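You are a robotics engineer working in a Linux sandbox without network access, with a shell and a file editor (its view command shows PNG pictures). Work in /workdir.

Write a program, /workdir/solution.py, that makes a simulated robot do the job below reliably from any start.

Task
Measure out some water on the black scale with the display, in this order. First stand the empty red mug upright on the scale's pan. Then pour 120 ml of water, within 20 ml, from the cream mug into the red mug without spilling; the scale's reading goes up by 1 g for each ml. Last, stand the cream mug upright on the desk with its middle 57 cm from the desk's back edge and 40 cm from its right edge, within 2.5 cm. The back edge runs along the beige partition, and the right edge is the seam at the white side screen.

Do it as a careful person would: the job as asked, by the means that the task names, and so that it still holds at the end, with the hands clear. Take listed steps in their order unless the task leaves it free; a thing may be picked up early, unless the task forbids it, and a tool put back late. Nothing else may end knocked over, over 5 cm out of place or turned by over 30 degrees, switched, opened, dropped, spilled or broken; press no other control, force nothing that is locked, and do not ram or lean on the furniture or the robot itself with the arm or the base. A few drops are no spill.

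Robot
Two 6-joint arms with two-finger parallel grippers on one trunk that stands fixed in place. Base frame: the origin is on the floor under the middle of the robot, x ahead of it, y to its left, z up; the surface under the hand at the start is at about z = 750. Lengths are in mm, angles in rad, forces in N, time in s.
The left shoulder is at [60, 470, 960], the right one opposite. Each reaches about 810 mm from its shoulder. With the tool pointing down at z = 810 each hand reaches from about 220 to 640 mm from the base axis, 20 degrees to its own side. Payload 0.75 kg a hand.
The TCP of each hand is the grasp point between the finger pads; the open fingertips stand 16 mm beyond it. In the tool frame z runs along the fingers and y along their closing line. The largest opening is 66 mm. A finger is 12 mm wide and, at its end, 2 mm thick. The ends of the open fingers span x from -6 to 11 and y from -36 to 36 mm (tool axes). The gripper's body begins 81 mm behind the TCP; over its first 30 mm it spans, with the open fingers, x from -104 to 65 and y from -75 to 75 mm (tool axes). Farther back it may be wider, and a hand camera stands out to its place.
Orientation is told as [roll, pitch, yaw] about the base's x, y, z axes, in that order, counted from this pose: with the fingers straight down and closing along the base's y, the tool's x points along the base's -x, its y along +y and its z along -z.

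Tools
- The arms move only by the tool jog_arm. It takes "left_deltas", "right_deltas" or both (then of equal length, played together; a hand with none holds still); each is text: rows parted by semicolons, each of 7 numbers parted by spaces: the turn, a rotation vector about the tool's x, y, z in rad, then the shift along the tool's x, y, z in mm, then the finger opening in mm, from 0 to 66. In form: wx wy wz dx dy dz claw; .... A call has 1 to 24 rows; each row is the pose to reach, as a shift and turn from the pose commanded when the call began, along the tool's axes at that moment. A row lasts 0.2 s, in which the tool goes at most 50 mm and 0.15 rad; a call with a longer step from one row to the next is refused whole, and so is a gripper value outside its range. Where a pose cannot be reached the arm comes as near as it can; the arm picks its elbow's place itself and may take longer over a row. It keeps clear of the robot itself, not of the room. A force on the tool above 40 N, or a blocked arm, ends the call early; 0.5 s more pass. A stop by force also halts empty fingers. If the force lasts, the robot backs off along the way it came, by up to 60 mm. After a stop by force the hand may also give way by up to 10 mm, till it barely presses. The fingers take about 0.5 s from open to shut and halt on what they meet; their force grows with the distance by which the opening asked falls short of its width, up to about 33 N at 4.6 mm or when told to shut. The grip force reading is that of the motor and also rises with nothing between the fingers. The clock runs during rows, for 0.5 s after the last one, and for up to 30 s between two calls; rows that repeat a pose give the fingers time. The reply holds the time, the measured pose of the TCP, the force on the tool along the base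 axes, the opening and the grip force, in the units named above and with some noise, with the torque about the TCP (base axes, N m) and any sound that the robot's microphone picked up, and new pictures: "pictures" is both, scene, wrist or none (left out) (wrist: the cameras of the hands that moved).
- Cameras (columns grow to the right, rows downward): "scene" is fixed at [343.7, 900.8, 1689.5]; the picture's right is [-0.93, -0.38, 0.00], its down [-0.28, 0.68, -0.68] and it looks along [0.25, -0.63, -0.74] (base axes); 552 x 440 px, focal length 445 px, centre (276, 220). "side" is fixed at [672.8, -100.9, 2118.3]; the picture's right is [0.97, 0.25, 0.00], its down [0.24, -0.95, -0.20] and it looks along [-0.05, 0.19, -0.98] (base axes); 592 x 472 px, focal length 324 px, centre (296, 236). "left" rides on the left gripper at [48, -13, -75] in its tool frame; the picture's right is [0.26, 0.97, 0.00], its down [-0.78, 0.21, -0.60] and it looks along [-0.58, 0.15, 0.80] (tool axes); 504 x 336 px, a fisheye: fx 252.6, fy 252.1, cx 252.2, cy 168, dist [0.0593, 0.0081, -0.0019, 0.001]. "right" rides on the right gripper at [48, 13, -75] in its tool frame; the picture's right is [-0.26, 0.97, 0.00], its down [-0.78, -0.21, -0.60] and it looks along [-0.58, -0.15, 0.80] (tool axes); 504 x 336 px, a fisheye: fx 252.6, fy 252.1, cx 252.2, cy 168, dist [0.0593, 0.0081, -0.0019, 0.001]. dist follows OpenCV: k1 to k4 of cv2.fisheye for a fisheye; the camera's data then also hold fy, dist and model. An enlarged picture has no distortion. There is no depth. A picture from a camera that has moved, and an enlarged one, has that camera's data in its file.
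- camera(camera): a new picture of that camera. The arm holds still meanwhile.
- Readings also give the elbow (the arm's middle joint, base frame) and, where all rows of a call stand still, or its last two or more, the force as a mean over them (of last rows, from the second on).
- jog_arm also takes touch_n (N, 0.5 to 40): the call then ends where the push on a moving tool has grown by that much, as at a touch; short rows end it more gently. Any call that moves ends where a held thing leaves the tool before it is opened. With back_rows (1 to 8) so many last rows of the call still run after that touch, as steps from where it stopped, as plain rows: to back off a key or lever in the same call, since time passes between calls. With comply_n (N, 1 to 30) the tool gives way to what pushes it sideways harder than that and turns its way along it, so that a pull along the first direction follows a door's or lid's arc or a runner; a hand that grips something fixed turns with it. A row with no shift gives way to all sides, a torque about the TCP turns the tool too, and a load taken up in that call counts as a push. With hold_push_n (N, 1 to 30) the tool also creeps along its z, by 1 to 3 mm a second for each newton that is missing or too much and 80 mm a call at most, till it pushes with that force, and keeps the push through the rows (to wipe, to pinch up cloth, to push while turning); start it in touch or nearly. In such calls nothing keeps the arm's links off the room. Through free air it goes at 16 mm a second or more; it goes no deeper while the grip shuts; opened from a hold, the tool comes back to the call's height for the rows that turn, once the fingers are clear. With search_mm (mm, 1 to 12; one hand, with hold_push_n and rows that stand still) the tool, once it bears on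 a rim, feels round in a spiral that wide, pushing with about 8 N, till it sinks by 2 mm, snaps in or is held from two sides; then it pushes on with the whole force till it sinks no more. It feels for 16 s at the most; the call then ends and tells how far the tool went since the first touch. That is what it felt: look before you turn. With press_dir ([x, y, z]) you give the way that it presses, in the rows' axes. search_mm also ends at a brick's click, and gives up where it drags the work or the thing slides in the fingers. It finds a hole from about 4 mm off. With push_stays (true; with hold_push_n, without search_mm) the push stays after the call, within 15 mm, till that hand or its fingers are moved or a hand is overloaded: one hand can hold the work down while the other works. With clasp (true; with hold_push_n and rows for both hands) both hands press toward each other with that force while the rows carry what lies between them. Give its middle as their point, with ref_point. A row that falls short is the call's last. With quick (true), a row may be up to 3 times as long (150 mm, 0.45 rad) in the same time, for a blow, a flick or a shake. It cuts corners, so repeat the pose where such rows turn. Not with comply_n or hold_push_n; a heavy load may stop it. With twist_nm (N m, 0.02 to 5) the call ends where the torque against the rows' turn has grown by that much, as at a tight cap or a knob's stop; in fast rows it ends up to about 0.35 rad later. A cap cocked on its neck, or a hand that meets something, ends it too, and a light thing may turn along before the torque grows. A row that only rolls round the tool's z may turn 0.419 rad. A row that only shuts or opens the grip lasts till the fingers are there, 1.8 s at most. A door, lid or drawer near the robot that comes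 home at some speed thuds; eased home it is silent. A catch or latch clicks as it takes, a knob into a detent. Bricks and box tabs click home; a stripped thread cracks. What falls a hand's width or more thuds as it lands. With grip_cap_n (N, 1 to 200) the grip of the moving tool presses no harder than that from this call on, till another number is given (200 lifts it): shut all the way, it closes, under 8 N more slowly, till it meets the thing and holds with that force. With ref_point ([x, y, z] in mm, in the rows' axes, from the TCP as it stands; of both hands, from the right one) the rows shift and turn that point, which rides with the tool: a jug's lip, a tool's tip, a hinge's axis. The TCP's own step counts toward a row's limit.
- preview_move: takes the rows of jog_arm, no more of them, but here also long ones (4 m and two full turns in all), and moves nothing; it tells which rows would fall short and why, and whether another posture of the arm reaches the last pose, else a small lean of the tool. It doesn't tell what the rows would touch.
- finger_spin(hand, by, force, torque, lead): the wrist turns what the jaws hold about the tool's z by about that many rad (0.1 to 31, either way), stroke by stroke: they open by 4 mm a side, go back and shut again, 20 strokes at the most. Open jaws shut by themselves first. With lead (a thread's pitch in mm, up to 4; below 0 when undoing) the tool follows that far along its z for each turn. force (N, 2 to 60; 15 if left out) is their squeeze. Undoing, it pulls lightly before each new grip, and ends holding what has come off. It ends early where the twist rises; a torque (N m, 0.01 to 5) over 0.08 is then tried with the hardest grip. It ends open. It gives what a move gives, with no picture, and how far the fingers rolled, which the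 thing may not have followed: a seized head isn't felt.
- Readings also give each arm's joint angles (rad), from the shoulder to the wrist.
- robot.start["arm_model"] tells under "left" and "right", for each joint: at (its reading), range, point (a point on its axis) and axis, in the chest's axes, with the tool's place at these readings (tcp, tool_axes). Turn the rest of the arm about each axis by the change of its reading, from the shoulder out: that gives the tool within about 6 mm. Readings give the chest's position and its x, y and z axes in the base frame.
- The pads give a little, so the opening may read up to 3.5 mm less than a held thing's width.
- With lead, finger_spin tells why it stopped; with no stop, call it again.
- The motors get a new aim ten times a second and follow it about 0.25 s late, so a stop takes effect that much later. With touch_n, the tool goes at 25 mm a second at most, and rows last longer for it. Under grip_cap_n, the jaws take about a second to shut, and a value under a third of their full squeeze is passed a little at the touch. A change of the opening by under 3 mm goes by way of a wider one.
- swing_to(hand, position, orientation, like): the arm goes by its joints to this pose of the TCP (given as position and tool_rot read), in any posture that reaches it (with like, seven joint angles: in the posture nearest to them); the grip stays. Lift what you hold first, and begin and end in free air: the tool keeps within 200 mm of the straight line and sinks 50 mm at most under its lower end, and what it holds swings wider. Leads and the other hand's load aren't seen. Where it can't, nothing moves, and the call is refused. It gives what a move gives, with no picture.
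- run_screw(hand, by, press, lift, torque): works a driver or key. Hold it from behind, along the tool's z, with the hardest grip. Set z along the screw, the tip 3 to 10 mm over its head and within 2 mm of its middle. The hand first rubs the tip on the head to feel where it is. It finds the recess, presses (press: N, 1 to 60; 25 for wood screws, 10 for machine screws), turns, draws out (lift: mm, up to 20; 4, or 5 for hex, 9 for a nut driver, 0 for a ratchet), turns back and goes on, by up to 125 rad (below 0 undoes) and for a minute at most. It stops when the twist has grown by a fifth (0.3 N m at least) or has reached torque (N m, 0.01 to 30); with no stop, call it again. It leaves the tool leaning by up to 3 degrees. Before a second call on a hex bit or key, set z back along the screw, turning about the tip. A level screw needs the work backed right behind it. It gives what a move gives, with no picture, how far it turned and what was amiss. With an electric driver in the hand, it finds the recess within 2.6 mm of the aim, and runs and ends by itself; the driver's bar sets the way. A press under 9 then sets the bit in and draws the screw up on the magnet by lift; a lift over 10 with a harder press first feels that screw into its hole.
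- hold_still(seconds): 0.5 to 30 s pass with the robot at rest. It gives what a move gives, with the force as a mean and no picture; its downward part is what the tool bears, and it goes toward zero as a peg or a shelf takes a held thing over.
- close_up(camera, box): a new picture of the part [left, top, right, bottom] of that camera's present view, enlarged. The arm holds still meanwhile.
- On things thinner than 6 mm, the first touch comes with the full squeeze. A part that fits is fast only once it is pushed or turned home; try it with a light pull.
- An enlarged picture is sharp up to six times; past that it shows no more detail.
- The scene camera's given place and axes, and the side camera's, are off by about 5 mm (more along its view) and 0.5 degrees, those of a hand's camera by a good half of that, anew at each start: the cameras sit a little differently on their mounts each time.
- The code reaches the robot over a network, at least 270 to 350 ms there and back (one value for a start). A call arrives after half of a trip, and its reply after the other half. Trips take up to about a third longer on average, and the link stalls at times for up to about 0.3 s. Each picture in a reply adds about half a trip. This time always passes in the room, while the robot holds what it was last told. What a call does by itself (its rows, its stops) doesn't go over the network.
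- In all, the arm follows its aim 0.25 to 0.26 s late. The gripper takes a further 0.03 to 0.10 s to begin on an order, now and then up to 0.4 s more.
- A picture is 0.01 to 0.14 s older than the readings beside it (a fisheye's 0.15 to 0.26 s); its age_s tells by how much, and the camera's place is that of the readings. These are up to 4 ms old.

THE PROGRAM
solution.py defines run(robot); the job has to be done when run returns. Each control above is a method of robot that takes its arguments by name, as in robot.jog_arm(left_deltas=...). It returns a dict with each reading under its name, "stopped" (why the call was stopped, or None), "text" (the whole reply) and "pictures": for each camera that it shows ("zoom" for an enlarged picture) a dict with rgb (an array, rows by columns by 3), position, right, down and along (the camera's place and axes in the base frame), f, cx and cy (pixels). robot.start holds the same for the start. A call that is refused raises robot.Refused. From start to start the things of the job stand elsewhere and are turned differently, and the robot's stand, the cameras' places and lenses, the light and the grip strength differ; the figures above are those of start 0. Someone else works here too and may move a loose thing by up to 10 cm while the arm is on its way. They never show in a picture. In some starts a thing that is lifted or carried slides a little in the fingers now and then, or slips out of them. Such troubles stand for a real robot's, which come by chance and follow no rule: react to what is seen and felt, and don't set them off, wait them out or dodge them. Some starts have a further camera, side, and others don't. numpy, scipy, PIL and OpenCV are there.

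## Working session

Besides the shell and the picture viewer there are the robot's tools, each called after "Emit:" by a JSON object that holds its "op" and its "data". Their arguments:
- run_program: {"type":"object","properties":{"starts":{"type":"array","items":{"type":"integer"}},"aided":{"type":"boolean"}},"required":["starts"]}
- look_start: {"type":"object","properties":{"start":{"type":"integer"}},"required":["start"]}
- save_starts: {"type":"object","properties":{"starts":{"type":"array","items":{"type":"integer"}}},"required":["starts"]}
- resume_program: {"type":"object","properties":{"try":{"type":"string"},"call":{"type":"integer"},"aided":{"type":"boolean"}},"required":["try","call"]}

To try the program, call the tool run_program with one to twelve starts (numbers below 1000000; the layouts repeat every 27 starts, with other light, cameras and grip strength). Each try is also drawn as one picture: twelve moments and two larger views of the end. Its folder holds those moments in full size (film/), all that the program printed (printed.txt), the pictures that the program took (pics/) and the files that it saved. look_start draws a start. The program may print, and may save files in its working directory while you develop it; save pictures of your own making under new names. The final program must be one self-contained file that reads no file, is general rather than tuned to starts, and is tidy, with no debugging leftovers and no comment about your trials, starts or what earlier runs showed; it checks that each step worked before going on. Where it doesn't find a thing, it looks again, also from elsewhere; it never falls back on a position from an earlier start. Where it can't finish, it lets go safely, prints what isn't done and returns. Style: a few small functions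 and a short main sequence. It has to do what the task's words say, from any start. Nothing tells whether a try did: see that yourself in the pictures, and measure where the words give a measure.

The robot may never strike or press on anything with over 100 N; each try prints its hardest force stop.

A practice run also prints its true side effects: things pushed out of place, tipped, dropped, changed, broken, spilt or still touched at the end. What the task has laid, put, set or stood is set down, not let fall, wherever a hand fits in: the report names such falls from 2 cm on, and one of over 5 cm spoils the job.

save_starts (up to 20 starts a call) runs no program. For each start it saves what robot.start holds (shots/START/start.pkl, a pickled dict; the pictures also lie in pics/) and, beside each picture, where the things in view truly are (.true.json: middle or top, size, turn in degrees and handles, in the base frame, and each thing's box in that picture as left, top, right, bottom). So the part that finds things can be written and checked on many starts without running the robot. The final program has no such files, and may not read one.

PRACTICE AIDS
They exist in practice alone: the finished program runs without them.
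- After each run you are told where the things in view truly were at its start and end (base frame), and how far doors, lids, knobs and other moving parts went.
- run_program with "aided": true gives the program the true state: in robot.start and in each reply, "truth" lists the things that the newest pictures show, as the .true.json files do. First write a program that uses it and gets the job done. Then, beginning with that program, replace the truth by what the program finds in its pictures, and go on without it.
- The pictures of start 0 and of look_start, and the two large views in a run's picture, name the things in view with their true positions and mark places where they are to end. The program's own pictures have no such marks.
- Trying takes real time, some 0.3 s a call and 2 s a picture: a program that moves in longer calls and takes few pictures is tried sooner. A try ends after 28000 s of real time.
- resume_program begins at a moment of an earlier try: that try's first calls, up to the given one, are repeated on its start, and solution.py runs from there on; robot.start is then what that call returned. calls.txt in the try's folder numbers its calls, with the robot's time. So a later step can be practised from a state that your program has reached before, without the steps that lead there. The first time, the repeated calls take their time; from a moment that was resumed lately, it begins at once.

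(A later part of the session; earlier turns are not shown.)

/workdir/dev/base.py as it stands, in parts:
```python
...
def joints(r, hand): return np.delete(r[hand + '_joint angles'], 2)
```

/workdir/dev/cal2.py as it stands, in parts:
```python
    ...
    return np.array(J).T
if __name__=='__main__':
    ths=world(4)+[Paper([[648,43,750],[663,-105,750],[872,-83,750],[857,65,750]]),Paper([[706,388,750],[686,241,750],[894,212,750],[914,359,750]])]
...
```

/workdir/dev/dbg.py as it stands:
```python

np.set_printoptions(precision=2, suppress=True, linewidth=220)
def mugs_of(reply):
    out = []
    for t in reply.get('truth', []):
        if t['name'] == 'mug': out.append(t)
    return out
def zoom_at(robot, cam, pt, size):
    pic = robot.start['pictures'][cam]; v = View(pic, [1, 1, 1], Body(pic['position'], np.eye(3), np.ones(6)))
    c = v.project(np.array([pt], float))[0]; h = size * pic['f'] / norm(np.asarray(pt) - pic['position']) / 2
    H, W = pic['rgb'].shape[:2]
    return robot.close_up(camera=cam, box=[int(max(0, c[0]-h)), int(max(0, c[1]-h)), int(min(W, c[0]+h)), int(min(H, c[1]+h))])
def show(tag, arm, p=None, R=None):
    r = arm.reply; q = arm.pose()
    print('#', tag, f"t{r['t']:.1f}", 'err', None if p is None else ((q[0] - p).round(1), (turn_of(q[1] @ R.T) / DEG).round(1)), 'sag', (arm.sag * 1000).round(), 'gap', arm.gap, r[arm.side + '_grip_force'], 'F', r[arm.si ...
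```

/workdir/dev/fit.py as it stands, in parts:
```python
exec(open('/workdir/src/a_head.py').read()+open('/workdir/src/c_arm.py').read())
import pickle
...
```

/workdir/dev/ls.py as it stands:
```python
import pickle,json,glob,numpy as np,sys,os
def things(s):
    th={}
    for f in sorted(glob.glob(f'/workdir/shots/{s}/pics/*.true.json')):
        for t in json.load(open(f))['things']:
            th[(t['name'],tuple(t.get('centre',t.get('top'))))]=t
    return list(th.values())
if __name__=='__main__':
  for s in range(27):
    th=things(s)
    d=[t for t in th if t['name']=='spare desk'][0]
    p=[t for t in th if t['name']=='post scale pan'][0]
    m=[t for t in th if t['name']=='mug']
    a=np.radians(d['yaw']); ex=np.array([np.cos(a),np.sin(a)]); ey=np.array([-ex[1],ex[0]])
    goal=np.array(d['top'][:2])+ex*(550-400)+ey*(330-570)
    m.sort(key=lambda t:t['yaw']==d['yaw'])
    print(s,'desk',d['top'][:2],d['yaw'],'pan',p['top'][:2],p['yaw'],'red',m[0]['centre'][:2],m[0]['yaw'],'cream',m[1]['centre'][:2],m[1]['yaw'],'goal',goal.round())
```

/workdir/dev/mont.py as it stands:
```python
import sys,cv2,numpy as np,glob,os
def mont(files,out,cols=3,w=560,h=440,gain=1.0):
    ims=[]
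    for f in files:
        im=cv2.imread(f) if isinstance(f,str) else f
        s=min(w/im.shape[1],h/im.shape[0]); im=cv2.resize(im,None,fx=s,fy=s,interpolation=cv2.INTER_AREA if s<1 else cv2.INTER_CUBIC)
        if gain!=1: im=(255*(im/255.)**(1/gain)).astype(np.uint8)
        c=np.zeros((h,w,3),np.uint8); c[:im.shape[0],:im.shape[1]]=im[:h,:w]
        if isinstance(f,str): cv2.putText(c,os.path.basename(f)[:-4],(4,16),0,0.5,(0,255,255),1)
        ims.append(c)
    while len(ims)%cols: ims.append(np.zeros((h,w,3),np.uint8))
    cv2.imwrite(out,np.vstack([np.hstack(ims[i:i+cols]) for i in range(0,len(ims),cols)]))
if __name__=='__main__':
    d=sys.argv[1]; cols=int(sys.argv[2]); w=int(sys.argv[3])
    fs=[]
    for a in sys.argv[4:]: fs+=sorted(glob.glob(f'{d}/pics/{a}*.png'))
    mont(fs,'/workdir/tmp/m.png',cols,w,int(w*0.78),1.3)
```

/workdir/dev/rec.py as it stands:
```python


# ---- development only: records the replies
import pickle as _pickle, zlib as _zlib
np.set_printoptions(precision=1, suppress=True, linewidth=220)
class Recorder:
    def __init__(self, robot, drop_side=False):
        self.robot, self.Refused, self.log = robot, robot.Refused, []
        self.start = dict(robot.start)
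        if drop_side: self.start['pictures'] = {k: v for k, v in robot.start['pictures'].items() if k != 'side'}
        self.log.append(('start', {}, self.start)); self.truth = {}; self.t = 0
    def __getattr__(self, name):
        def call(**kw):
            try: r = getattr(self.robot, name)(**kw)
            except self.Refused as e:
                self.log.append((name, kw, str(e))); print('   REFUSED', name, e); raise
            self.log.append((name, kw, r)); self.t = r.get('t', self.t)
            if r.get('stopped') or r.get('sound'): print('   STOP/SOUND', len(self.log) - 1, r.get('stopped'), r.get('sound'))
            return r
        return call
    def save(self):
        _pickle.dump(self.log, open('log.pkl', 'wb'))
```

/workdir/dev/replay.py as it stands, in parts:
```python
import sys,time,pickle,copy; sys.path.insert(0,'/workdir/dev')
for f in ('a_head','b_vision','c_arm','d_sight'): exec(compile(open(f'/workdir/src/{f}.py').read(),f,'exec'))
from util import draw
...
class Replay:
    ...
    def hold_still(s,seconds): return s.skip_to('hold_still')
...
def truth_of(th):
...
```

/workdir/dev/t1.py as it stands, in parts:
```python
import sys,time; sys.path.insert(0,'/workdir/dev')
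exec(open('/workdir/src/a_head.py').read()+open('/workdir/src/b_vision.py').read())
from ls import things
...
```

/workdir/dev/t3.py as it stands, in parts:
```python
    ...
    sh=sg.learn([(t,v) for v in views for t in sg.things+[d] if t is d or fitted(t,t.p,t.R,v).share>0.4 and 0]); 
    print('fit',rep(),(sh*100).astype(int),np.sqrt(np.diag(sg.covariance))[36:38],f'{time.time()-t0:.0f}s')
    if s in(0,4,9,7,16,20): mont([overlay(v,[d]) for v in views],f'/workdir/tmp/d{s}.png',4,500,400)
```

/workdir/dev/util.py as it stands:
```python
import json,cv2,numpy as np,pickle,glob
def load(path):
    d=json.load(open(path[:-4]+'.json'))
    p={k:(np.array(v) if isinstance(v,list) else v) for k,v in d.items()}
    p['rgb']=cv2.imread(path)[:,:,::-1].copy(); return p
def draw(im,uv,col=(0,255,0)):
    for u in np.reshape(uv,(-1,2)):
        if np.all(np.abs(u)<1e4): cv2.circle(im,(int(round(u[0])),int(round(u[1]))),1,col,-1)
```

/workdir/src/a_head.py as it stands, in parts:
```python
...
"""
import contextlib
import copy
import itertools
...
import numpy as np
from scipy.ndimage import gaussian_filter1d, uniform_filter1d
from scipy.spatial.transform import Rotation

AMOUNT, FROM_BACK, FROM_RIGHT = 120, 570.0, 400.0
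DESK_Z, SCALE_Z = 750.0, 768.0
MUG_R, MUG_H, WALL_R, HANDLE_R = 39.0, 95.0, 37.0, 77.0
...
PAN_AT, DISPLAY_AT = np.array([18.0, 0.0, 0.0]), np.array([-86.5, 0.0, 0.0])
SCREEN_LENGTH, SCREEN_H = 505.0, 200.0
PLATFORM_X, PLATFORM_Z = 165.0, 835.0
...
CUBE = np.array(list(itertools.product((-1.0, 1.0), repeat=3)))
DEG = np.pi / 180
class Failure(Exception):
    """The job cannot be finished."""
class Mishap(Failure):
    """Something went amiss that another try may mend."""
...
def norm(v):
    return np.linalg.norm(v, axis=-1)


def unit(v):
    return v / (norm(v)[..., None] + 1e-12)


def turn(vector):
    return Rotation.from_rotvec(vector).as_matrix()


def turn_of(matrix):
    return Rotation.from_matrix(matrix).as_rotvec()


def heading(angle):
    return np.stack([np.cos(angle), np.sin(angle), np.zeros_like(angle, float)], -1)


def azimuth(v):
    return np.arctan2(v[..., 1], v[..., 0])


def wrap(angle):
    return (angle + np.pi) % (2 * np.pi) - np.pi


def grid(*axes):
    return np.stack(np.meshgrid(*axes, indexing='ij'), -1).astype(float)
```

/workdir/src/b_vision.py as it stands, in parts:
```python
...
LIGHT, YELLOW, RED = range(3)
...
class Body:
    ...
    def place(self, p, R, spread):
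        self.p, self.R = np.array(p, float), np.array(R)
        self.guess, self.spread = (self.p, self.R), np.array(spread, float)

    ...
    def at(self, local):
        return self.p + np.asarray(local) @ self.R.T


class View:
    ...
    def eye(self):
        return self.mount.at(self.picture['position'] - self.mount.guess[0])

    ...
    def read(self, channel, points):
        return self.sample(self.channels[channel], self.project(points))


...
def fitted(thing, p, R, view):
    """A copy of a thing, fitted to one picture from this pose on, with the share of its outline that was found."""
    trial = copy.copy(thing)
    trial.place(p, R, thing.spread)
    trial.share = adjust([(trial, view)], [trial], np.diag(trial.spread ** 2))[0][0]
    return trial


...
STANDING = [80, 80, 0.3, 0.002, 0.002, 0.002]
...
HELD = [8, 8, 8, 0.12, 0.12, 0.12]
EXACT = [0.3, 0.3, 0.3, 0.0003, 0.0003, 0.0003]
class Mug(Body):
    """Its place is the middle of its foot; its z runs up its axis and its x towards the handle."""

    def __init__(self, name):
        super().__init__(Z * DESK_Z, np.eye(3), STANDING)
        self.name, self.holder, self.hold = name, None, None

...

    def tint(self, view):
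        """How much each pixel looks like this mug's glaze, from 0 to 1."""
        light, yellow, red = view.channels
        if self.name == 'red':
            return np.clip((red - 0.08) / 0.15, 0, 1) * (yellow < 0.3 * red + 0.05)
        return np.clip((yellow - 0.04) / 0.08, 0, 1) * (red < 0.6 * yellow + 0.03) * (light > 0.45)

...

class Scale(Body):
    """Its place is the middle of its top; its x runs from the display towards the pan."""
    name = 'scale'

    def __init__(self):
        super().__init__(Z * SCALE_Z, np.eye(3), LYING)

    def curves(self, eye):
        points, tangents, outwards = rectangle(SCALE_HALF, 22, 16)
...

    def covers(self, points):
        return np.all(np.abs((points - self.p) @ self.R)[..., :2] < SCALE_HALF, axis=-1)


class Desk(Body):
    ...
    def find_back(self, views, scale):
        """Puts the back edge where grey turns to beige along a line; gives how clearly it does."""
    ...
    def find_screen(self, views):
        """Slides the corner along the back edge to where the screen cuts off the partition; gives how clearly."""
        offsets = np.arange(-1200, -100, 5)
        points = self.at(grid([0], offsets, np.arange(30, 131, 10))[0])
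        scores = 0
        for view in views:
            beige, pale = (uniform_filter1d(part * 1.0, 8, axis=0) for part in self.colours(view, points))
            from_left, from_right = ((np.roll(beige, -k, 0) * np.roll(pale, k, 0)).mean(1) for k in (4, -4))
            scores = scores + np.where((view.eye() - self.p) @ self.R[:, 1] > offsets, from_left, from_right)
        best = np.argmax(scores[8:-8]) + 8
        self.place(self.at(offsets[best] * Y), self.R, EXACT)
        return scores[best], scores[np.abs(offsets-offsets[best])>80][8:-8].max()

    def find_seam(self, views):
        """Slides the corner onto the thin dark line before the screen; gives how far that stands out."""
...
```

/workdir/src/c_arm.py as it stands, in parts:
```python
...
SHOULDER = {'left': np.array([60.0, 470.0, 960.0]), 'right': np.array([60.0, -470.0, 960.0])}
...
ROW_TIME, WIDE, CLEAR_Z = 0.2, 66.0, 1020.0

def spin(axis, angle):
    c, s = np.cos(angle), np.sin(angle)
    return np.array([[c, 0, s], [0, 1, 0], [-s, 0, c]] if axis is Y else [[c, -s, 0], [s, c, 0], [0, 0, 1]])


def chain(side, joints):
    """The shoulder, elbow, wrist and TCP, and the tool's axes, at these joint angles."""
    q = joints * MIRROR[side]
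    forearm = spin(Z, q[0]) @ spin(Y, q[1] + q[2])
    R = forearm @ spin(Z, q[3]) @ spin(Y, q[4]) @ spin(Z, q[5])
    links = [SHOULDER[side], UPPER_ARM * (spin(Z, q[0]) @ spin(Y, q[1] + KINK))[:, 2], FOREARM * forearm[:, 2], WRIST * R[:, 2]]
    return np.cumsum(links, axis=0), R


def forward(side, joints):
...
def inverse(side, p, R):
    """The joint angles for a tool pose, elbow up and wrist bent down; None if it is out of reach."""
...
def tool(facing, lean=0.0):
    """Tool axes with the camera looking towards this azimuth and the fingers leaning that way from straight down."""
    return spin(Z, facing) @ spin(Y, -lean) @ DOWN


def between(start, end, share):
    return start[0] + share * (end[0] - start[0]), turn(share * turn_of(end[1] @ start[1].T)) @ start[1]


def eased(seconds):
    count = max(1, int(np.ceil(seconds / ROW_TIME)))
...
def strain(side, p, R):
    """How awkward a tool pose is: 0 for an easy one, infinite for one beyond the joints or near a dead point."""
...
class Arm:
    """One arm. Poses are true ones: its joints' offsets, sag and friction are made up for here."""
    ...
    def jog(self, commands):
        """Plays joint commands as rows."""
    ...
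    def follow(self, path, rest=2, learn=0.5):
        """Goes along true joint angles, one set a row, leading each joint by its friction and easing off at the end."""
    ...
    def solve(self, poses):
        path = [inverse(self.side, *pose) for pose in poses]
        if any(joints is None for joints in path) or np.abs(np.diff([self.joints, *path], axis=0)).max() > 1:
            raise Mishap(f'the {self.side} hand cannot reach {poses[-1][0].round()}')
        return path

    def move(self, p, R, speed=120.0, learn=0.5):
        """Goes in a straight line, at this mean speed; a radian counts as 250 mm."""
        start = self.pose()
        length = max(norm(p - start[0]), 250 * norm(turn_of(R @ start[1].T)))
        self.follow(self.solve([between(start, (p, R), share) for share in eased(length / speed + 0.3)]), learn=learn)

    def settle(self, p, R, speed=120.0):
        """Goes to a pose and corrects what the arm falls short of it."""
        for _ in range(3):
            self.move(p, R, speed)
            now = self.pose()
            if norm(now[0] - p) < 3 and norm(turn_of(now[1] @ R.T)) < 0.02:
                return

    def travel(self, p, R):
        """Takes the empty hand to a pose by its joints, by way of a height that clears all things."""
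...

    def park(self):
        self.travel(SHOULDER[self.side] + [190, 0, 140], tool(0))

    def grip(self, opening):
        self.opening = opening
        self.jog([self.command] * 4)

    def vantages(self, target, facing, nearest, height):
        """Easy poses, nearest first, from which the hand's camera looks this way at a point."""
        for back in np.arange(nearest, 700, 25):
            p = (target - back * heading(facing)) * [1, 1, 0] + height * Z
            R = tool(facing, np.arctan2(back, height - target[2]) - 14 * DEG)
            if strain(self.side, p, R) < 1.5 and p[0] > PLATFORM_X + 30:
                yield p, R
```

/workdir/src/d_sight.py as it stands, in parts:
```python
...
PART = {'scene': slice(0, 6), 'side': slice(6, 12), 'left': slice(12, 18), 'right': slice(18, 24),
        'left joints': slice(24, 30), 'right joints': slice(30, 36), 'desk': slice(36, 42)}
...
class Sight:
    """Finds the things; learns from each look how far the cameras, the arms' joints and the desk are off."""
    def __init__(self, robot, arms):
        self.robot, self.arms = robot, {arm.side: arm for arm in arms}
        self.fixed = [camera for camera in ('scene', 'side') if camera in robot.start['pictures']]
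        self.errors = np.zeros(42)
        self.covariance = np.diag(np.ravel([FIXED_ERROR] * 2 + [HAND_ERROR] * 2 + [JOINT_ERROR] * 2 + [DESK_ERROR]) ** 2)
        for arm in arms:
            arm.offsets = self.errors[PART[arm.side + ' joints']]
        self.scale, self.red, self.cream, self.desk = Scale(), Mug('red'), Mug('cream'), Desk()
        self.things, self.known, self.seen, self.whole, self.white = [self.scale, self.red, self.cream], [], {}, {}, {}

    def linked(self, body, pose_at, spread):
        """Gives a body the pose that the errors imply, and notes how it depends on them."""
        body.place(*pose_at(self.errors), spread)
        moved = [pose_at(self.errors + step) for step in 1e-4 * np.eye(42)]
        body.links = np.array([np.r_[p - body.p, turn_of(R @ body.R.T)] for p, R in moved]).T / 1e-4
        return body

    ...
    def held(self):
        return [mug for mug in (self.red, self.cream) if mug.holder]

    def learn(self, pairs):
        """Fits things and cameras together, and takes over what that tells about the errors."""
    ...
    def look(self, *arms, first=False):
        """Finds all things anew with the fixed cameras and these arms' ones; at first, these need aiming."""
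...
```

View /workdir/start0/pics/000_side.png

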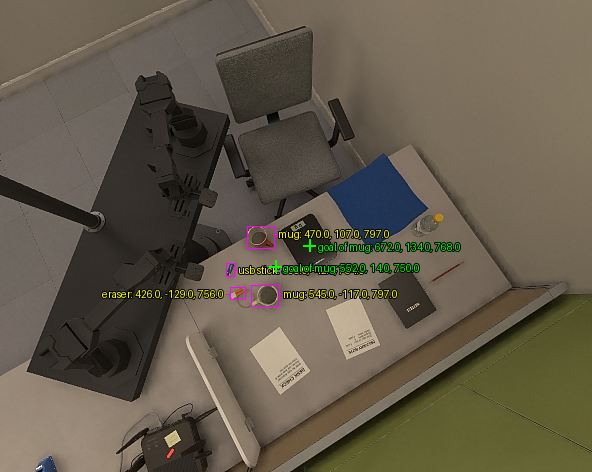

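```bash
cd /workdir/dev; cat > o1.py <<'EOF'
from replay import *
import glob
lab={63:300,70:300,84:300,86:305,90:307,92:307,94:309,98:313,100:313,102:314,106:316,108:317,110:319,114:321,116:321,118:323,124:327,126:328,128:326,132:330,134:331,136:331,139:341,142:345,144:349,153:350}
def pane(im):
    f=cv2.GaussianBlur(im.astype(np.float32),(0,0),1.5); b,g,r=cv2.split(f)
    m=((g-r>4)&(g>70)).astype(np.uint8); m=cv2.morphologyEx(m,cv2.MORPH_OPEN,np.ones((3,3)))
    c=max(cv2.findContours(m,0,1)[0],key=cv2.contourArea); h=cv2.convexHull(c)
    q=cv2.approxPolyN(h,4).reshape(4,2).astype(np.float32) if hasattr(cv2,'approxPolyN') else None
    return q
out=[];data=[]
for k,v in lab.items():
    fs=glob.glob(f'/workdir/runs/008_start4/pics/{k:03d}*.png')
    if not fs: continue
    im=cv2.imread(fs[0]); q=pane(im)
    best=None
    for r in range(4):
      for qq in (np.roll(q,r,0),):
        u,w=qq[1]-qq[0],qq[3]-qq[0]
        if u[0]*w[1]-u[1]*w[0]<0: qq=qq[::-1].copy(); u,w=qq[1]-qq[0],qq[3]-qq[0]
        if norm(u)>norm(w) and u[0]<0: best=qq
    H=cv2.getPerspectiveTransform(best,np.float32([[0,0],[240,0],[240,96],[0,96]]))
    rect=cv2.warpPerspective(im,H,(240,96)); out.append(rect); data.append((v,rect))
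while len(out)%6: out.append(out[0]*0)
cv2.imwrite('/workdir/tmp/m.png',np.vstack([np.hstack(out[i:i+6]) for i in range(0,len(out),6)]))
pickle.dump(data,open('/workdir/tmp/digits.pkl','wb'))
EOF
python o1.py; find / -iname "*liberation*" -o -iname "*arial*" -o -iname "*arimo*" 2>/dev/null | grep -v ^/proc | head -3
```

```text
(no output)
```

View /workdir/tmp/m.png

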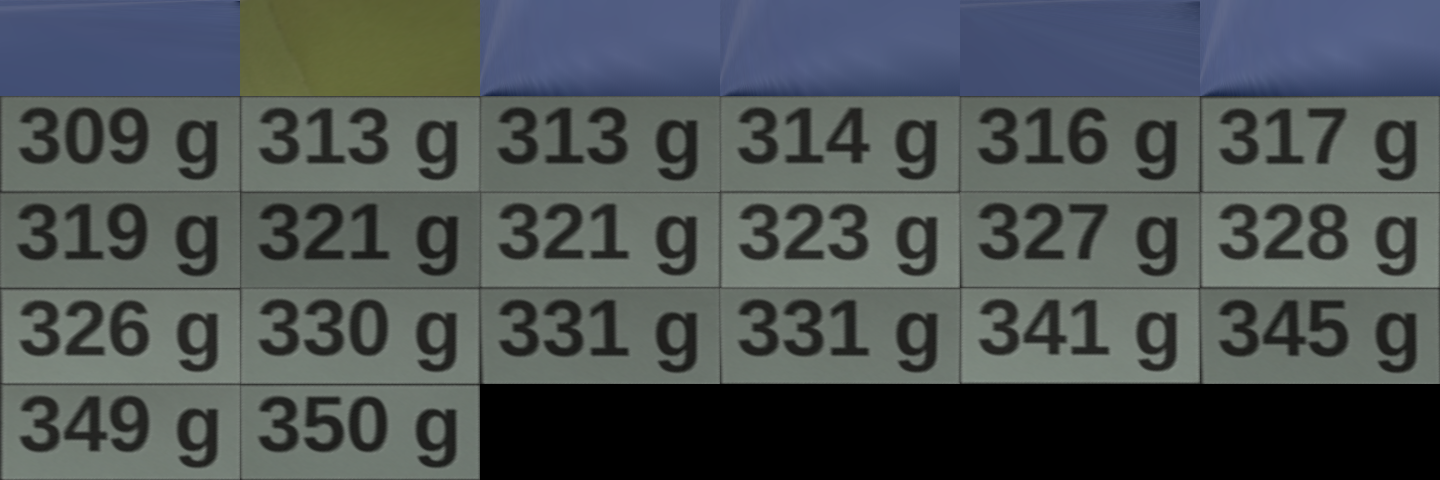

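```bash
cd /workdir/dev; cat > o2.py <<'EOF'
from replay import *
data=pickle.load(open('/workdir/tmp/digits.pkl','rb'))[6:]
acc={}
for v,im in data:
    g=im.astype(np.float32).mean(2); paper=np.percentile(g,75); ink=np.clip((paper-g)/(paper-np.percentile(g,5)),0,1)
    for k,ch in enumerate(str(v)):
        cell=cv2.getRectSubPix(ink,(44,60),(18+44.3*k+22-0.5,39.5-0.5))
        acc.setdefault(ch,[]).append(cv2.resize(cell,(11,15),interpolation=cv2.INTER_AREA))
rows=['']*15
for ch in '0123456789':
    m=np.mean(acc[ch],0)
    for y in range(15): rows[y]+=''.join('.+#'[int(np.clip(round(2*x),0,2))] for x in m[y])+' '
print('\n'.join(r.rstrip() for r in rows))
EOF
python o2.py
```

```text
....+++.... ....+++.... ...++++.... ...++++.... ......+++.. ..+++++++.. ....+++.... .+++++++++. ...++++.... ...++++....
..+#####+.. ...+###+... ..+#####+.. .++#####+.. .....+###+. .########+. ..++####+.. +#########. .++#####+.. ..+#####+..
.+###+###+. .+#####+... .+#######+. .+#######+. ....+####+. .###++++++. ..#######+. +#########. .+##++###+. .+###+###+.
.+##...##+. .+#++##+... .##+...###. +##+..+##+. ....+####.. .##+....... .+##+..##+. ......+##+. +##+...###. +##+..+##+.
.##+...+##. .++.+##+... .+++...+##. .++....##+. ...+#++##.. .##+....... .##+....... ......+##.. +##+...###. +##+...+##.
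+##+...+##. ....+##+... .......###. ......+##+. ..+##++##.. .##+++++... +##+.++.... .....+##+.. .##+..+##+. +##+...+##+
+##+...+##+ ....+##+... ......+##+. ....++##+.. ..+#+.+##.. .########.. +##++###+.. .....+#+... .+###+##+.. +##+...+##+
+##+...+##+ ....+##+... .....+##+.. ...+###+... .+#+..+##.. +###++###+. +####+###+. ....+##+... ..+#####+.. .###+++###+
+##+...+##+ ....+##+... ...++##+... ....++###+. +##+..+##.. .+++...###. +##+...+##. ....+#+.... .+##+.+##+. .+########+
.##+...+##. ....+##+... ..+###+.... .......###. +##++++##++ .......+##+ +##+...+##+ ...+##+.... +##+...+##. ...+++++##+
.##+...+##. ....+##+... ..###+..... .++....+##. +########## .......+##+ .##+...+##+ ...+##..... +##+...+##+ .......+##.
.+##...##+. ....+##+... .+##+...... +##+...+##. ++++++###++ +##+...+##. .+##...+##. ...##+..... +##+...+##+ .+#+..+##+.
.+###+###+. .++++##+++. +####+++++. .###+++##+. ......+##.. .###+++##+. .+##+++##+. ...##+..... .###+++##+. .+##++###+.
..+#####+.. .#########+ +#########+ .+######+.. ......+##.. .+######+.. ..+#####+.. ..+##+..... .+######+.. ..######+..
....+++.... .+++++++++. .+++++++++. ...+++++... .......++.. ...+++++... ....++++... ...+++..... ...+++++... ...++++....
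```

```bash
cd /workdir/dev; cat e8.py; grep -n "def pour_pose" -A14 e5.py e6.py e7.py dbg.py | head -40
```

```text
def run(robot):
    import pickle
    rng = np.random.default_rng(1); log = []
    for side in ('left', 'right'):
        A = Arm(robot, side)
        if side == 'left': A.offsets = np.array([-2.71, -0.32, 0.16, 7.64, -1.17, 0.94]) * DEG; A.opening = 0; A.sag = np.array([0, 45, 10, 0, 1, 2]) / 1000
        p, R = A.pose(); A.swing(p + 10 * Z, R)
        n = 0
        while n < 36:
            s = 1 if side == 'left' else -1
            az, r = -s * rng.uniform(0, 0.6), rng.uniform(290, 680)
            p = SHOULDER[side] * [1, 1, 0] + r * heading(az) + Z * rng.uniform(965, 1060)
            R = tool(az + rng.uniform(-0.7, 0.7), 30 * DEG if side == 'left' else rng.uniform(0, 0.9))
            if side == 'left': R = turn(-(R[:, 0] * [1, 1, 0]) / norm(R[:2, 0]) * -rng.uniform(0, 0.3)) @ R
            q = A.solve(p, R)
            if q is None or q[4] < 0.3 or p[1] * s < 110: continue
            n += 1
            q0, c0 = A.joints, A.command
            T = max(1.0, np.abs(q - c0).max() / rng.choice([0.2, 0.4]))
            A.jog([c0 + (q - c0) * k for k in eased(min(T, 4.6))]); q1 = A.joints
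            A.note(robot.hold_still(seconds=0.7))
            log.append((side, c0, q0, q, q1, A.joints, T))
    pickle.dump(log, open('armlog.pkl', 'wb'))
```

```bash
cd /workdir/dev; cat e7.py; grep -n "lip" e5.py e6.py dbg.py | head -20
```

```text
def run(robot):
    L, Rr = Arm(robot, 'left'), Arm(robot, 'right')
    L.offsets = np.array([-2.71, -0.32, 0.16, 7.64, -1.17, 0.94]) * DEG
    SAG = np.array([0, 31, 10, 0, 1, 2]) / 1000
    L.sag = SAG; L.opening = 0
    def truth(r):
        print('   ', [(m['centre'], m['yaw'], m['tilt'], m['foot_top_z']) for m in mugs_of(r)], L.pose()[0].round(1))
    red = np.array([533., 318, 768]); lip_local = np.array([1.71, 75.62, -14.34])
    az = 0.1; R0 = tool(az, 30 * DEG); d = heading(az + np.pi / 2)
    def pose(theta, reach, gap):
        theta = theta * DEG; R = turn(np.cross(Z, d) * theta) @ R0
        lip = red + 95 * Z + reach * d + Z * (gap + min((39 + reach) / np.tan(max(theta, 5 * DEG)), 95 * np.cos(theta)))
        return lip - R @ lip_local, R
    def sweep(rows, sag=0):
        L.sag = SAG + np.array([0, sag, sag / 3, 0, 0, 0]) / 1000
        L.follow([L.solve(*pose(*r)) for r in rows], rest=0); show(f'sweep{rows[-1]}', L, *pose(*rows[-1]))
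    L.swing(*pose(30, 5, 25))
    box = [150, 60, 370, 280]
    sweep([(32, 5, 20), (34, 3, 16)])
    truth(robot.close_up(camera='right', box=box))
    for rows, sag in BURSTS:
        sweep(rows, sag)
        truth(robot.close_up(camera='right', box=box))
        robot.close_up(camera='scene', box=[290, 140, 400, 250])
    robot.close_up(camera='scene', box=[260, 120, 420, 280])
e5.py:10:    red = np.array([533., 318, 768]); lip_local = np.array([1.71, 75.62, -14.34])
e5.py:15:        lip = red + 95 * Z + REACH * d + Z * min(12 + (39 + REACH) / np.tan(max(theta, 5 * DEG)), 12 + 95 * np.cos(theta))
e5.py:16:        return lip - R @ lip_local, R
e6.py:10:    red = np.array([533., 318, 768]); lip_local = np.array([1.71, 75.62, -14.34])
e6.py:15:        lip = red + 95 * Z + reach * d + Z * min(GAP + (39 + reach) / np.tan(max(theta, 5 * DEG)), 12 + 95 * np.cos(theta))
e6.py:16:        return lip - R @ lip_local, R
```

```bash
cd /workdir; cp -r src old/src2; python - <<'EOF'
s=open('src/a_head.py').read()
s=s.replace("import contextlib\n","import collections\nimport contextlib\n")
s=s.replace('''def heading(angle):''','''def spin(axis, angle):
    c, s = np.cos(angle), np.sin(angle)
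    return np.array([[c, 0, s], [0, 1, 0], [-s, 0, c]] if axis is Y else [[c, -s, 0], [s, c, 0], [0, 0, 1]])


def compose(pose, local):
    return pose[0] + pose[1] @ local[0], pose[1] @ local[1]


def between(start, end, share):
    return start[0] + share * (end[0] - start[0]), turn(share * turn_of(end[1] @ start[1].T)) @ start[1]


def heading(angle):''')
open('src/a_head.py','w').write(s)

s=open('src/c_arm.py').read()
s=s.replace('''def spin(axis, angle):
    c, s = np.cos(angle), np.sin(angle)
    return np.array([[c, 0, s], [0, 1, 0], [-s, 0, c]] if axis is Y else [[c, -s, 0], [s, c, 0], [0, 0, 1]])


''','').replace('''def between(start, end, share):
    return start[0] + share * (end[0] - start[0]), turn(share * turn_of(end[1] @ start[1].T)) @ start[1]


''','')
i=s.index('    def park(self)')
s=s[:i]+'''    def park(self):
        rest = SHOULDER[self.side] + [190, 0, 140]
        if norm(self.pose()[0] - rest) > 40:
            self.opening = WIDE
            self.travel(rest, tool(0))

    def grip(self, opening):
        self.opening = opening
        self.jog([self.command] * 4)

    def vantages(self, target, facing, distance, height):
        """Easy poses from which the hand's camera sees a point, with costs: the less, the nearer to what is asked."""
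        found = []
        for swing, back in itertools.product(np.arange(-180, 180, 10) * DEG, range(75, 700, 25)):
            p = (target - back * heading(facing + swing)) * [1, 1, 0] + height * Z
            R = tool(facing + swing, np.arctan2(back, height - target[2]) - 14 * DEG)
            cost = strain(self.side, p, R) + abs(swing) / 0.4 + abs(back - distance) / 100
            if cost < np.inf and p[0] > PLATFORM_X + 30:
                found.append((cost, (p, R)))
        return sorted(found, key=lambda entry: entry[0])
'''
open('src/c_arm.py','w').write(s)

s=open('src/b_vision.py').read()
i=s.index('    def __init__(self, name):'); j=s.index('    def tint(')
s=s[:i]+'''    def __init__(self, name, mass):
        super().__init__(Z * DESK_Z, np.eye(3), STANDING)
        self.name, self.mass, self.holder, self.hold = name, mass, None, None

    def note_hold(self, arm):
        """Notes the pose of the tool that holds it, in its own axes."""
        p, R = arm.pose()
        self.holder, self.hold = arm, ((p - self.p) @ self.R, self.R.T @ R)

    def ride(self):
        p, R = self.holder.pose()
        self.place(p - R @ self.hold[1].T @ self.hold[0], R @ self.hold[1].T, HELD)

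'''+s[j:]
s=s.replace('''class Scale(Body):''','''GLYPHS = """
....+++.... ....+++.... ...++++.... ...++++.... ......+++.. ..+++++++.. ....+++.... .+++++++++. ...++++.... ...++++....
..+#####+.. ...+###+... ..+#####+.. .++#####+.. .....+###+. .########+. ..++####+.. +#########. .++#####+.. ..+#####+..
.+###+###+. .+#####+... .+#######+. .+#######+. ....+####+. .###++++++. ..#######+. +#########. .+##++###+. .+###+###+.
.+##...##+. .+#++##+... .##+...###. +##+..+##+. ....+####.. .##+....... .+##+..##+. ......+##+. +##+...###. +##+..+##+.
.##+...+##. .++.+##+... .+++...+##. .++....##+. ...+#++##.. .##+....... .##+....... ......+##.. +##+...###. +##+...+##.
+##+...+##. ....+##+... .......###. ......+##+. ..+##++##.. .##+++++... +##+.++.... .....+##+.. .##+..+##+. +##+...+##+
+##+...+##+ ....+##+... ......+##+. ....++##+.. ..+#+.+##.. .########.. +##++###+.. .....+#+... .+###+##+.. +##+...+##+
+##+...+##+ ....+##+... .....+##+.. ...+###+... .+#+..+##.. +###++###+. +####+###+. ....+##+... ..+#####+.. .###+++###+
+##+...+##+ ....+##+... ...++##+... ....++###+. +##+..+##.. .+++...###. +##+...+##. ....+#+.... .+##+.+##+. .+########+
.##+...+##. ....+##+... ..+###+.... .......###. +##++++##++ .......+##+ +##+...+##+ ...+##+.... +##+...+##. ...+++++##+
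.##+...+##. ....+##+... ..###+..... .++....+##. +########## .......+##+ .##+...+##+ ...+##..... +##+...+##+ .......+##.
.+##...##+. ....+##+... .+##+...... +##+...+##. ++++++###++ +##+...+##. .+##...+##. ...##+..... +##+...+##+ .+#+..+##+.
.+###+###+. .++++##+++. +####+++++. .###+++##+. ......+##.. .###+++##+. .+##+++##+. ...##+..... .###+++##+. .+##++###+.
..+#####+.. .#########+ +#########+ .+######+.. ......+##.. .+######+.. ..+#####+.. ..+##+..... .+######+.. ..######+..
....+++.... .+++++++++. .+++++++++. ...+++++... .......++.. ...+++++... ....++++... ...+++..... ...+++++... ...++++....
""".split()


def glyph(digit, blur):
    """How a digit of the display looks, at two pixels a millimetre."""
    light = np.float32([[-'.+#'.index(spot) for spot in line] for line in GLYPHS[digit::10]])
    return cv2.GaussianBlur(cv2.resize(np.pad(light, 2), None, fx=2, fy=2), (0, 0), blur)[4:-4, 4:-4]


class Scale(Body):''')
s=s.replace('''    def covers(self, points):''','''    def display(self, view):
        """The three digits that a picture shows, and how well the worst of them matches."""
        face = view.read(LIGHT, self.at(DISPLAY_AT + grid(np.arange(13.5, -9, -0.5), np.arange(29, -12, -0.5), [0])[:, :, 0]))
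        face = np.nan_to_num(face)
        scores = np.array([[[cv2.matchTemplate(face[:, left:left + 36], glyph(digit, blur), cv2.TM_CCOEFF_NORMED)
                             for digit in range(10)] for left in (0, 22, 44)] for blur in (0.5, 1.5, 2.5)])
        scores = maximum_filter(scores, (1, 1, 1, 3, 3)).transpose(0, 3, 4, 1, 2).reshape(-1, 3, 10)
        best = scores[np.argmax(scores.max(2).sum(1))]
        return int(best.argmax(1) @ [100, 10, 1]), best.max(1).min()

    def covers(self, points):''')
s=s.replace("        return scores[best], scores[np.abs(offsets-offsets[best])>80][8:-8].max()\n","        return scores[best]\n")
open('src/b_vision.py','w').write(s)
s=open('src/a_head.py').read()
s=s.replace('gaussian_filter1d, uniform_filter1d','gaussian_filter1d, maximum_filter, uniform_filter1d')
open('src/a_head.py','w').write(s)

s=open('src/d_sight.py').read()
s=s.replace("Mug('red'), Mug('cream')","Mug('red', 0.3), Mug('cream', 0.55)")
s+='''
    def renewed(self, views):
        return [self.view(view.camera, view.picture, view.joints) for view in views]

    def link_desk(self):
        p, R = self.corner
        self.linked(self.desk, lambda errors: (p + errors[PART['desk']][:3], turn(errors[PART['desk']][3:]) @ R), EXACT)

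    def fit_desk(self, views):
        self.corner = self.desk.p, self.desk.R
        self.link_desk()
        self.learn([(self.desk, view) for view in self.renewed(views)])

    def mark(self):
        """Where the cream mug is to end."""
        self.link_desk()
        return self.desk.at([-FROM_BACK, FROM_RIGHT, 0])

    def grams(self, arms):
        """What the scale shows to the first camera that sees it clearly; None if none does."""
        for camera in [arm.side for arm in arms] + self.fixed:
            view = self.take(camera, self.scale.at(DISPLAY_AT + CUBE * [40, 55, 0]))
            value, match = fitted(self.scale, self.scale.p, self.scale.R, view).display(view)
            if match > 0.8:
                return value
        return None
'''
open('src/d_sight.py','w').write(s)
EOF
cat > src/e_plan.py <<'EOF'


# ---------------------------------------------------------------- planning

Hold = collections.namedtuple('Hold', 'arm pose lean side')
ANGLES = np.arange(36) * 10 * DEG
SUMS = (np.arange(36)[:, None] + np.arange(36)) % 36
BITE, ABOVE, CARRY_Z, READY = 14.0, 60.0, SCALE_Z + 17, (34, 0, 14)
HAND = np.concatenate([grid(np.linspace(*span, count), np.linspace(-half, half, count), [z]).reshape(-1, 3)
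                       for z, span, half, count in ((16, (-6, 6), 21, 2), (-15, (-10, 12), 34, 2), (-48, (-15, 18), 47, 3),
                                                    (-81, (-104, 65), 75, 6), (-140, (-104, 75), 75, 6),
                                                    (-200, (-60, 60), 60, 4))])
SHELL = np.concatenate([MUG_R * heading(ANGLES[::2]) + height * Z for height in (0, 32, 64, MUG_H)]
                       + [[(55, 0, 25), (72, 0, 45), (HANDLE_R, 0, 66), (62, 0, 88)]])


def pinch(lean, side):
    """The pose of a tool that pinches a mug's rim on the mug's x, which is on the tool's left (side 1) or right."""
    return np.array([WALL_R, -side * 5.0, MUG_H - BITE]), tool(-side * np.pi / 2, lean)


def tilted(red, grip, degrees, reach, gap):
    """The pose of a mug that pours, its x towards this azimuth, with its lip so far beyond the red mug's middle."""
    tilt = degrees * DEG
    R = spin(Z, grip) @ spin(Y, -tilt)
    rise = gap + max(min((MUG_R + reach) / np.tan(tilt), MUG_H * np.cos(tilt)), 0)
    return red - reach * heading(grip) + (MUG_H + rise) * Z - R @ [-MUG_R, 0, MUG_H], R


def beside(red, grip):
    """The upright pose from which the pouring mug begins to tilt."""
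    return red + (2 * MUG_R + 26) * heading(grip) + 70 * Z, spin(Z, grip)


def grip_of(mug):
    """The pose of the tool that holds a mug, in the mug's axes turned to have x towards the grip."""
    return compose((np.zeros(3), spin(Z, -azimuth(mug.hold[0]))), mug.hold)


def crowding(gap):
    return np.inf if gap < 4 else max(2 - gap / 15, 0) ** 2


class Planner:
    """Rates ways to handle a mug. Its tables run over holds and over the angle from the handle round to the grip."""

    def __init__(self, sight):
        self.sight = sight
        self.holds = [Hold(arm, pinch(lean * DEG, side), lean * DEG, side) for arm in sight.arms.values()
                      for lean in (0, 15, 30, 40, 50) for side in (1, -1)]

    def room(self, points, mug):
        """The least gap between points and the furniture or the standing mugs other than this one."""
        desk = (points - self.sight.desk.p) @ self.sight.desk.R
        gaps = [np.maximum(points[:, 0] - PLATFORM_X, points[:, 2] - PLATFORM_Z),
                np.max([np.abs(desk[:, 1]) - 25, -SCREEN_LENGTH - 10 - desk[:, 0], desk[:, 2] - SCREEN_H], axis=0)]
        for other in (self.sight.red, self.sight.cream):
            if other is not mug and not other.holder:
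                x, y, z = ((points - other.p) @ other.R).T
                flat = np.minimum(np.hypot(x, y) - MUG_R, np.hypot(x - x.clip(0, HANDLE_R - 7), y) - 7)
                gaps.append(np.maximum(flat, z - MUG_H))
        return np.min(gaps)

    def cost(self, mug, arm, poses):
        """How awkward and how tight these tool poses are."""
        total = 0
        for p, R in poses:
            total += strain(arm.side, p, R) + abs(wrap(azimuth(R[:, 1]) - np.pi / 2 - azimuth(p - SHOULDER[arm.side]))) ** 4 / 3
            if total == np.inf:
                return total
            total += crowding(self.room(p + HAND @ R.T, mug))
        return total / len(poses)

    def standing(self, mug, arm, hold, foot):
        """Costs of holding a mug as it stands at this place, by the grip's azimuth."""
        return np.array([self.cost(mug, arm, [compose((foot + rise * Z, spin(Z, grip)), hold) for rise in (0, ABOVE)])
                         for grip in ANGLES])

    def handle_room(self, mug, foot):
        """Costs of a mug's standing at this place, by its handle's azimuth."""
        return np.array([crowding(self.room(foot + SHELL @ spin(Z, handle).T, mug)) for handle in ANGLES])

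    def pouring(self, arm, hold, red):
        """Costs of pouring into a mug at this place, by the grip's azimuth."""
        def poses(grip):
            return [beside(red, grip), tilted(red, grip, *READY), tilted(red, grip, 60, 5, 10), tilted(red, grip, 85, 12, 10)]

        return np.array([self.cost(self.sight.red, arm, [compose(pose, hold) for pose in poses(grip)]) for grip in ANGLES])

    def stands(self, mug, foot):
        """The table for a mug that is taken from this place or put there, by its handle's azimuth as well."""
        table = np.array([self.standing(mug, hold.arm, hold.pose, foot) + hold.lean ** 2 for hold in self.holds])
        behind = np.array([wrap(-hold.side * ANGLES) for hold in self.holds])
        spare = np.where(behind > 0, behind - 0.6 * np.array([[hold.lean] for hold in self.holds]), -behind) - 45 * DEG
        return table[:, SUMS] + np.where(spare < 0, np.inf, np.clip(1 - spare / 0.4, 0, 1))[:, :, None]

    def picking(self, mug):
        return self.stands(mug, mug.p)[:, :, round(azimuth(mug.R[:, 0]) / ANGLES[1]) % 36]

    def putting(self, mug, foot, wish=0):
        return (self.stands(mug, foot) + self.handle_room(mug, foot) + wish).min(2)

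    def serving(self, red):
        """Costs of pouring, by hold and by the grip's azimuth, with what it takes to set the mug aside afterwards."""
        aside = self.putting(self.sight.cream, self.sight.mark()).min(1).clip(0, 8)
        return np.array([self.pouring(hold.arm, hold.pose, red) for hold in self.holds]) + aside[:, None]

    def free_spots(self, mug, views):
        """Places on plain, bare desk, well away from the scale and the mark."""
        desk, scale = self.sight.desk, self.sight.scale
        spots = desk.at(grid(np.arange(-660, -300, 30), np.arange(100, 800, 30), [0]).reshape(-1, 3))
        discs = spots[:, None] + np.concatenate([radius * heading(ANGLES[::2]) for radius in (12, 26, 40, 54)])
        bare = np.zeros(len(spots), bool)
        for view in views:
            light, yellow, red = (view.read(channel, discs) for channel in (LIGHT, YELLOW, RED))
            bare |= (light.min(1) > 0.55) & (np.ptp(light, axis=1) < 0.3) & (np.abs([yellow, red]).max((0, 2)) < 0.09)
        return spots[bare & ~scale.covers(discs).any(1) & (norm(spots - self.sight.mark()) > 70)]

    def route(self, mug, end):
        """A low way for a held mug to this pose, as the mug's poses; round what is in the way, else over it."""
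        def fares(way):
            poses = [between(a, b, share) for a, b in zip([start, *way], way) for share in np.linspace(0, 1, 8)]
            tools = [compose(pose, mug.hold) for pose in poses]
            gaps = [self.room(np.r_[p + SHELL @ R.T, q + HAND @ S.T], mug) for (p, R), (q, S) in zip(poses, tools)]
            reached = all(inverse(mug.holder.side, *pose) is not None for pose in tools)
            return min(*gaps, 18) - min(gaps[0], gaps[-1], 18) if reached else -np.inf

        mug.ride()
        start, across = (mug.p, mug.R), np.cross(Z, unit((end[0] - mug.p) * [1, 1, 0]))
        ways = []
        for height, swerve in itertools.product((CARRY_Z, SCALE_Z + MUG_H + 22), (0, 40, -40, 80, -80, 130, -130)):
            first, last = ((np.r_[p[:2], height], spin(Z, azimuth(R[:, 0]))) for p, R in (start, end))
            middle = between(first, last, 0.5)
            ways.append([first, *[(middle[0] + swerve * across, middle[1])] * (swerve != 0), last, end])
        return max(ways, key=lambda way: min(fares(way), -2))

    def outlooks(self, arm, grip):
        """Poses from which the free hand sees the display and both mugs, clear of the pouring; the best first."""
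        sight, display = self.sight, self.sight.scale.at(DISPLAY_AT)
        poses = [beside(sight.red.p, grip)] + [tilted(sight.red.p, grip, degrees, 0, 14) for degrees in (READY[0], 60, 85)]
        tools = [compose(pose, grip_of(sight.cream)) for pose in poses]
        swept = [np.r_[p + SHELL @ R.T, q + HAND @ S.T] for (p, R), (q, S) in zip(poses, tools)]
        target, found = (display + sight.red.at(Z * MUG_H)) / 2, []
        for height in (950, 1030, 1110):
            for cost, (p, R) in arm.vantages(target, azimuth(target - SHOULDER[arm.side]), 200, height):
                hand = p + HAND @ R.T
                if cdist(hand, np.concatenate(swept)).min() > 90 and self.room(hand, None) > 60:
                    line = np.linspace(display, p + R @ [48, 0, -75], 30)
                    hidden = self.room(line, None) < 25 or cdist(line, swept[1]).min() < 35
                    found.append((cost + 6 * hidden, (p, R)))
        return sorted(found, key=lambda entry: entry[0])
EOF
sed -i 's/^from scipy.spatial.transform/from scipy.spatial.distance import cdist\nfrom scipy.spatial.transform/' src/a_head.py
cat > src/f_job.py <<'EOF'


# ---------------------------------------------------------------- the job

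RELAY_COST, ML_PER_DEGREE, FIRST_TILT, FIRST_FLOW = 9.0, 5.8, 70.0, 48.0


def spread_out(ranked, count):
    """The best few of some ranked poses, no two of them near each other."""
    poses = []
    for _, pose in ranked:
        if len(poses) < count and all(norm(pose[0] - other[0]) > 80 for other in poses):
            poses.append(pose)
    return poses


def apart_from_handle(angle, least):
    """The cost of a direction that lies this far from a handle's."""
    spare = np.abs(wrap(angle)) - least * DEG
    return np.where(spare < 0, np.inf, np.clip(1 - spare / 0.5, 0, 1))


def burst(flow, top):
    """Rows (tilt, reach, gap) of one pour: briskly past the tilt at which water begins to flow, so that it does not
    run down the wall, with the lip going forward as the stream thins, and briskly back."""
    near = np.interp(top - flow, [6, 20], [6, -5])
    brisk = min(flow + 7, top - 2)
    tilts = np.r_[np.linspace(READY[0], brisk, int((brisk - READY[0]) / 7.5) + 2)[1:],
                  np.linspace(brisk, top, int((top - brisk) / 3.3) + 2)[1:]]
    rows = [(tilt, np.interp(tilt, [READY[0], brisk, top - 5, top], [READY[1], near, near, near + 2]), 10) for tilt in tilts]
    rows += [(top, reach, 10) for reach in np.linspace(near + 4, 12.5 + near / 2, 5)]
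    back = np.linspace(top, READY[0], int((top - READY[0]) / 8) + 2)[1:]
    return rows + [(tilt, 14 + near / 2, np.interp(tilt, [READY[0], top], [20, 11])) for tilt in back]


class Job:
    def __init__(self, robot):
        self.robot, self.arms = robot, [Arm(robot, side) for side in SHOULDER]
        self.sight = Sight(robot, self.arms)
        self.plan = Planner(self.sight)
        self.scale, self.red, self.cream = self.sight.things
        self.tare, self.poured, self.tipped = None, 0, None

    def other(self, arm):
        return self.arms[arm is self.arms[0]]

    # ---- looking

    def middle(self):
        return np.mean([thing.p for thing in self.sight.known] or [(480, 100, DESK_Z)], axis=0) + 40 * Z

    def calibrate(self, arm):
        """Looks at the things from two sides, which tells how this arm truly stands; gives its views."""
        views, outwards = [], azimuth(self.middle() - SHOULDER[arm.side])
        for swing, distance, height in ((0.4, 100, 1080), (-0.4, 280, 1040), (0, 200, 1120), (0.7, 300, 1100)):
            arm.travel(*arm.vantages(self.middle(), outwards + swing, distance, height)[0][1])
            view = self.sight.look(arm, first=True)[-1]
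            views += [view] * (sum(view in seen for seen in self.sight.seen.values()) >= 2)
            if len(views) == 2:
                return views
        raise Mishap(f'the {arm.side} hand does not see the things')

    def glances(self, arm, target, facing, distance, height):
        """Views of a place from up to three vantages, one at a time."""
        for pose in spread_out(arm.vantages(target, facing, distance, height), 3):
            arm.travel(*pose)
            yield self.sight.look(arm)[-1]

    def survey(self):
        sight, desk, (left, right) = self.sight, self.sight.desk, self.arms
        for arm in self.arms:
            arm.park()
        views = sight.look(first=True) + self.calibrate(left)
        for thing in sight.things:
            self.locate(thing)
        for view in self.glances(left, self.scale.at([450, -250, 0]), azimuth(self.scale.R[:, 0]) - 0.3, 450, 1120):
            views = sight.renewed(views + [view])
            if desk.find_back(views, self.scale) > 15 and desk.find_screen(views) > 0.5:
                break
        else:
            raise Failure("the desk's back edge is not to be seen")
        left.park()
        views += self.calibrate(right)
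        seam = desk.at([-SCREEN_LENGTH - 70, 0, 0])
        views += [sight.take(camera, seam + CUBE * [150, 150, 0]) for camera in sight.fixed]
        for view in self.glances(right, seam, azimuth(desk.R[:, 0]), 100, 1080):
            views = sight.renewed(views + [view])
            if desk.find_back(views, self.scale) and desk.find_screen(views) and desk.find_seam(views) > 2:
                break
        else:
            raise Failure("the seam at the desk's right edge is not to be seen")
        sight.fit_desk(views)
        right.park()

    def locate(self, thing, *arms):
        """Looks at everything; if this thing is not seen, looks for it from elsewhere with a free hand."""
        self.sight.look(*arms)
        for arm in self.arms:
            if not self.sight.seen[thing] and not any(mug.holder is arm for mug in self.sight.held()):
                outwards = azimuth(self.middle() - SHOULDER[arm.side])
                any(self.sight.seen[thing] for _ in self.glances(arm, self.middle(), outwards, 250, 1120))
                arm.park()
        if not self.sight.seen[thing]:
            raise Mishap(f'the {thing.name} is not to be seen')

    # ---- handling a mug

    def fetch(self, mug, onward):
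        """Picks a mug up in the way that best suits what comes next, whose table onward gives."""
        for _ in range(6):
            later = onward()
            costs = self.plan.picking(mug) + later
            if costs.min() > 2 * RELAY_COST and self.relay(mug, later, costs.min()):
                continue
            if costs.min() == np.inf:
                raise Failure(f'there is no way to take the {mug.name}')
            row, column = np.unravel_index(np.argmin(costs), costs.shape)
            hold, grip, was = self.plan.holds[row], azimuth(mug.R[:, 0]) + ANGLES[column], mug.at(HANDLE_R * X)
            self.other(hold.arm).park()
            hold.arm.travel(*compose((mug.p + ABOVE * Z, spin(Z, grip)), hold.pose))
            self.locate(mug, hold.arm)
            p, R = compose((mug.p, spin(Z, grip)), hold.pose)
            if norm(mug.at(HANDLE_R * X) - was) < 25 and norm(hold.arm.pose()[0] - ABOVE * Z - p) < 25:
                return self.take(mug, hold.arm, p, R)
        raise Mishap(f'the {mug.name} does not stay where it is seen')

    def take(self, mug, arm, p, R):
        arm.opening = 36
        arm.settle(p + 42 * Z, R)
        arm.move(p, R, speed=60, learn=0)
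        arm.grip(0)
        if not 2.5 < arm.gap < 12:
            raise Mishap(f'the fingers missed the rim of the {mug.name}')
        self.origin = mug.p
        mug.note_hold(arm)
        arm.load = mug.mass
        arm.move(p + (CARRY_Z - DESK_Z) * Z, R, speed=50)
        self.check_hold(mug)

    def check_hold(self, mug, *helpers):
        """Sees how a mug lies in the fingers now."""
        self.sight.look(mug.holder, *helpers)
        if mug.holder.gap < 2.5 or not self.sight.seen[mug]:
            raise Mishap(f'the {mug.name} is not in the hand as it should be')

    def carry(self, mug, pose):
        for way in self.plan.route(mug, pose):
            p, R = compose(way, mug.hold)
            now = mug.holder.pose()
            if norm(p - now[0]) + 100 * norm(turn_of(R @ now[1].T)) > 12:
                mug.holder.move(p, R, speed=90)

    def put(self, mug, place, wish=0, middle=0.0):
        """Stands the held mug on the place that this function gives; middle is that far towards its handle."""
        arm = mug.holder
        for _ in range(4):
            foot, gripped = place(), azimuth(mug.hold[0])
            costs = self.plan.standing(mug, arm, grip_of(mug), foot)[SUMS[round(gripped / ANGLES[1]) % 36]]
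            costs = costs + self.plan.handle_room(mug, foot) + np.minimum(wish, RELAY_COST)
            if costs.min() == np.inf:
                raise Mishap(f'the {arm.side} hand cannot set the {mug.name} down at {foot.round()}')
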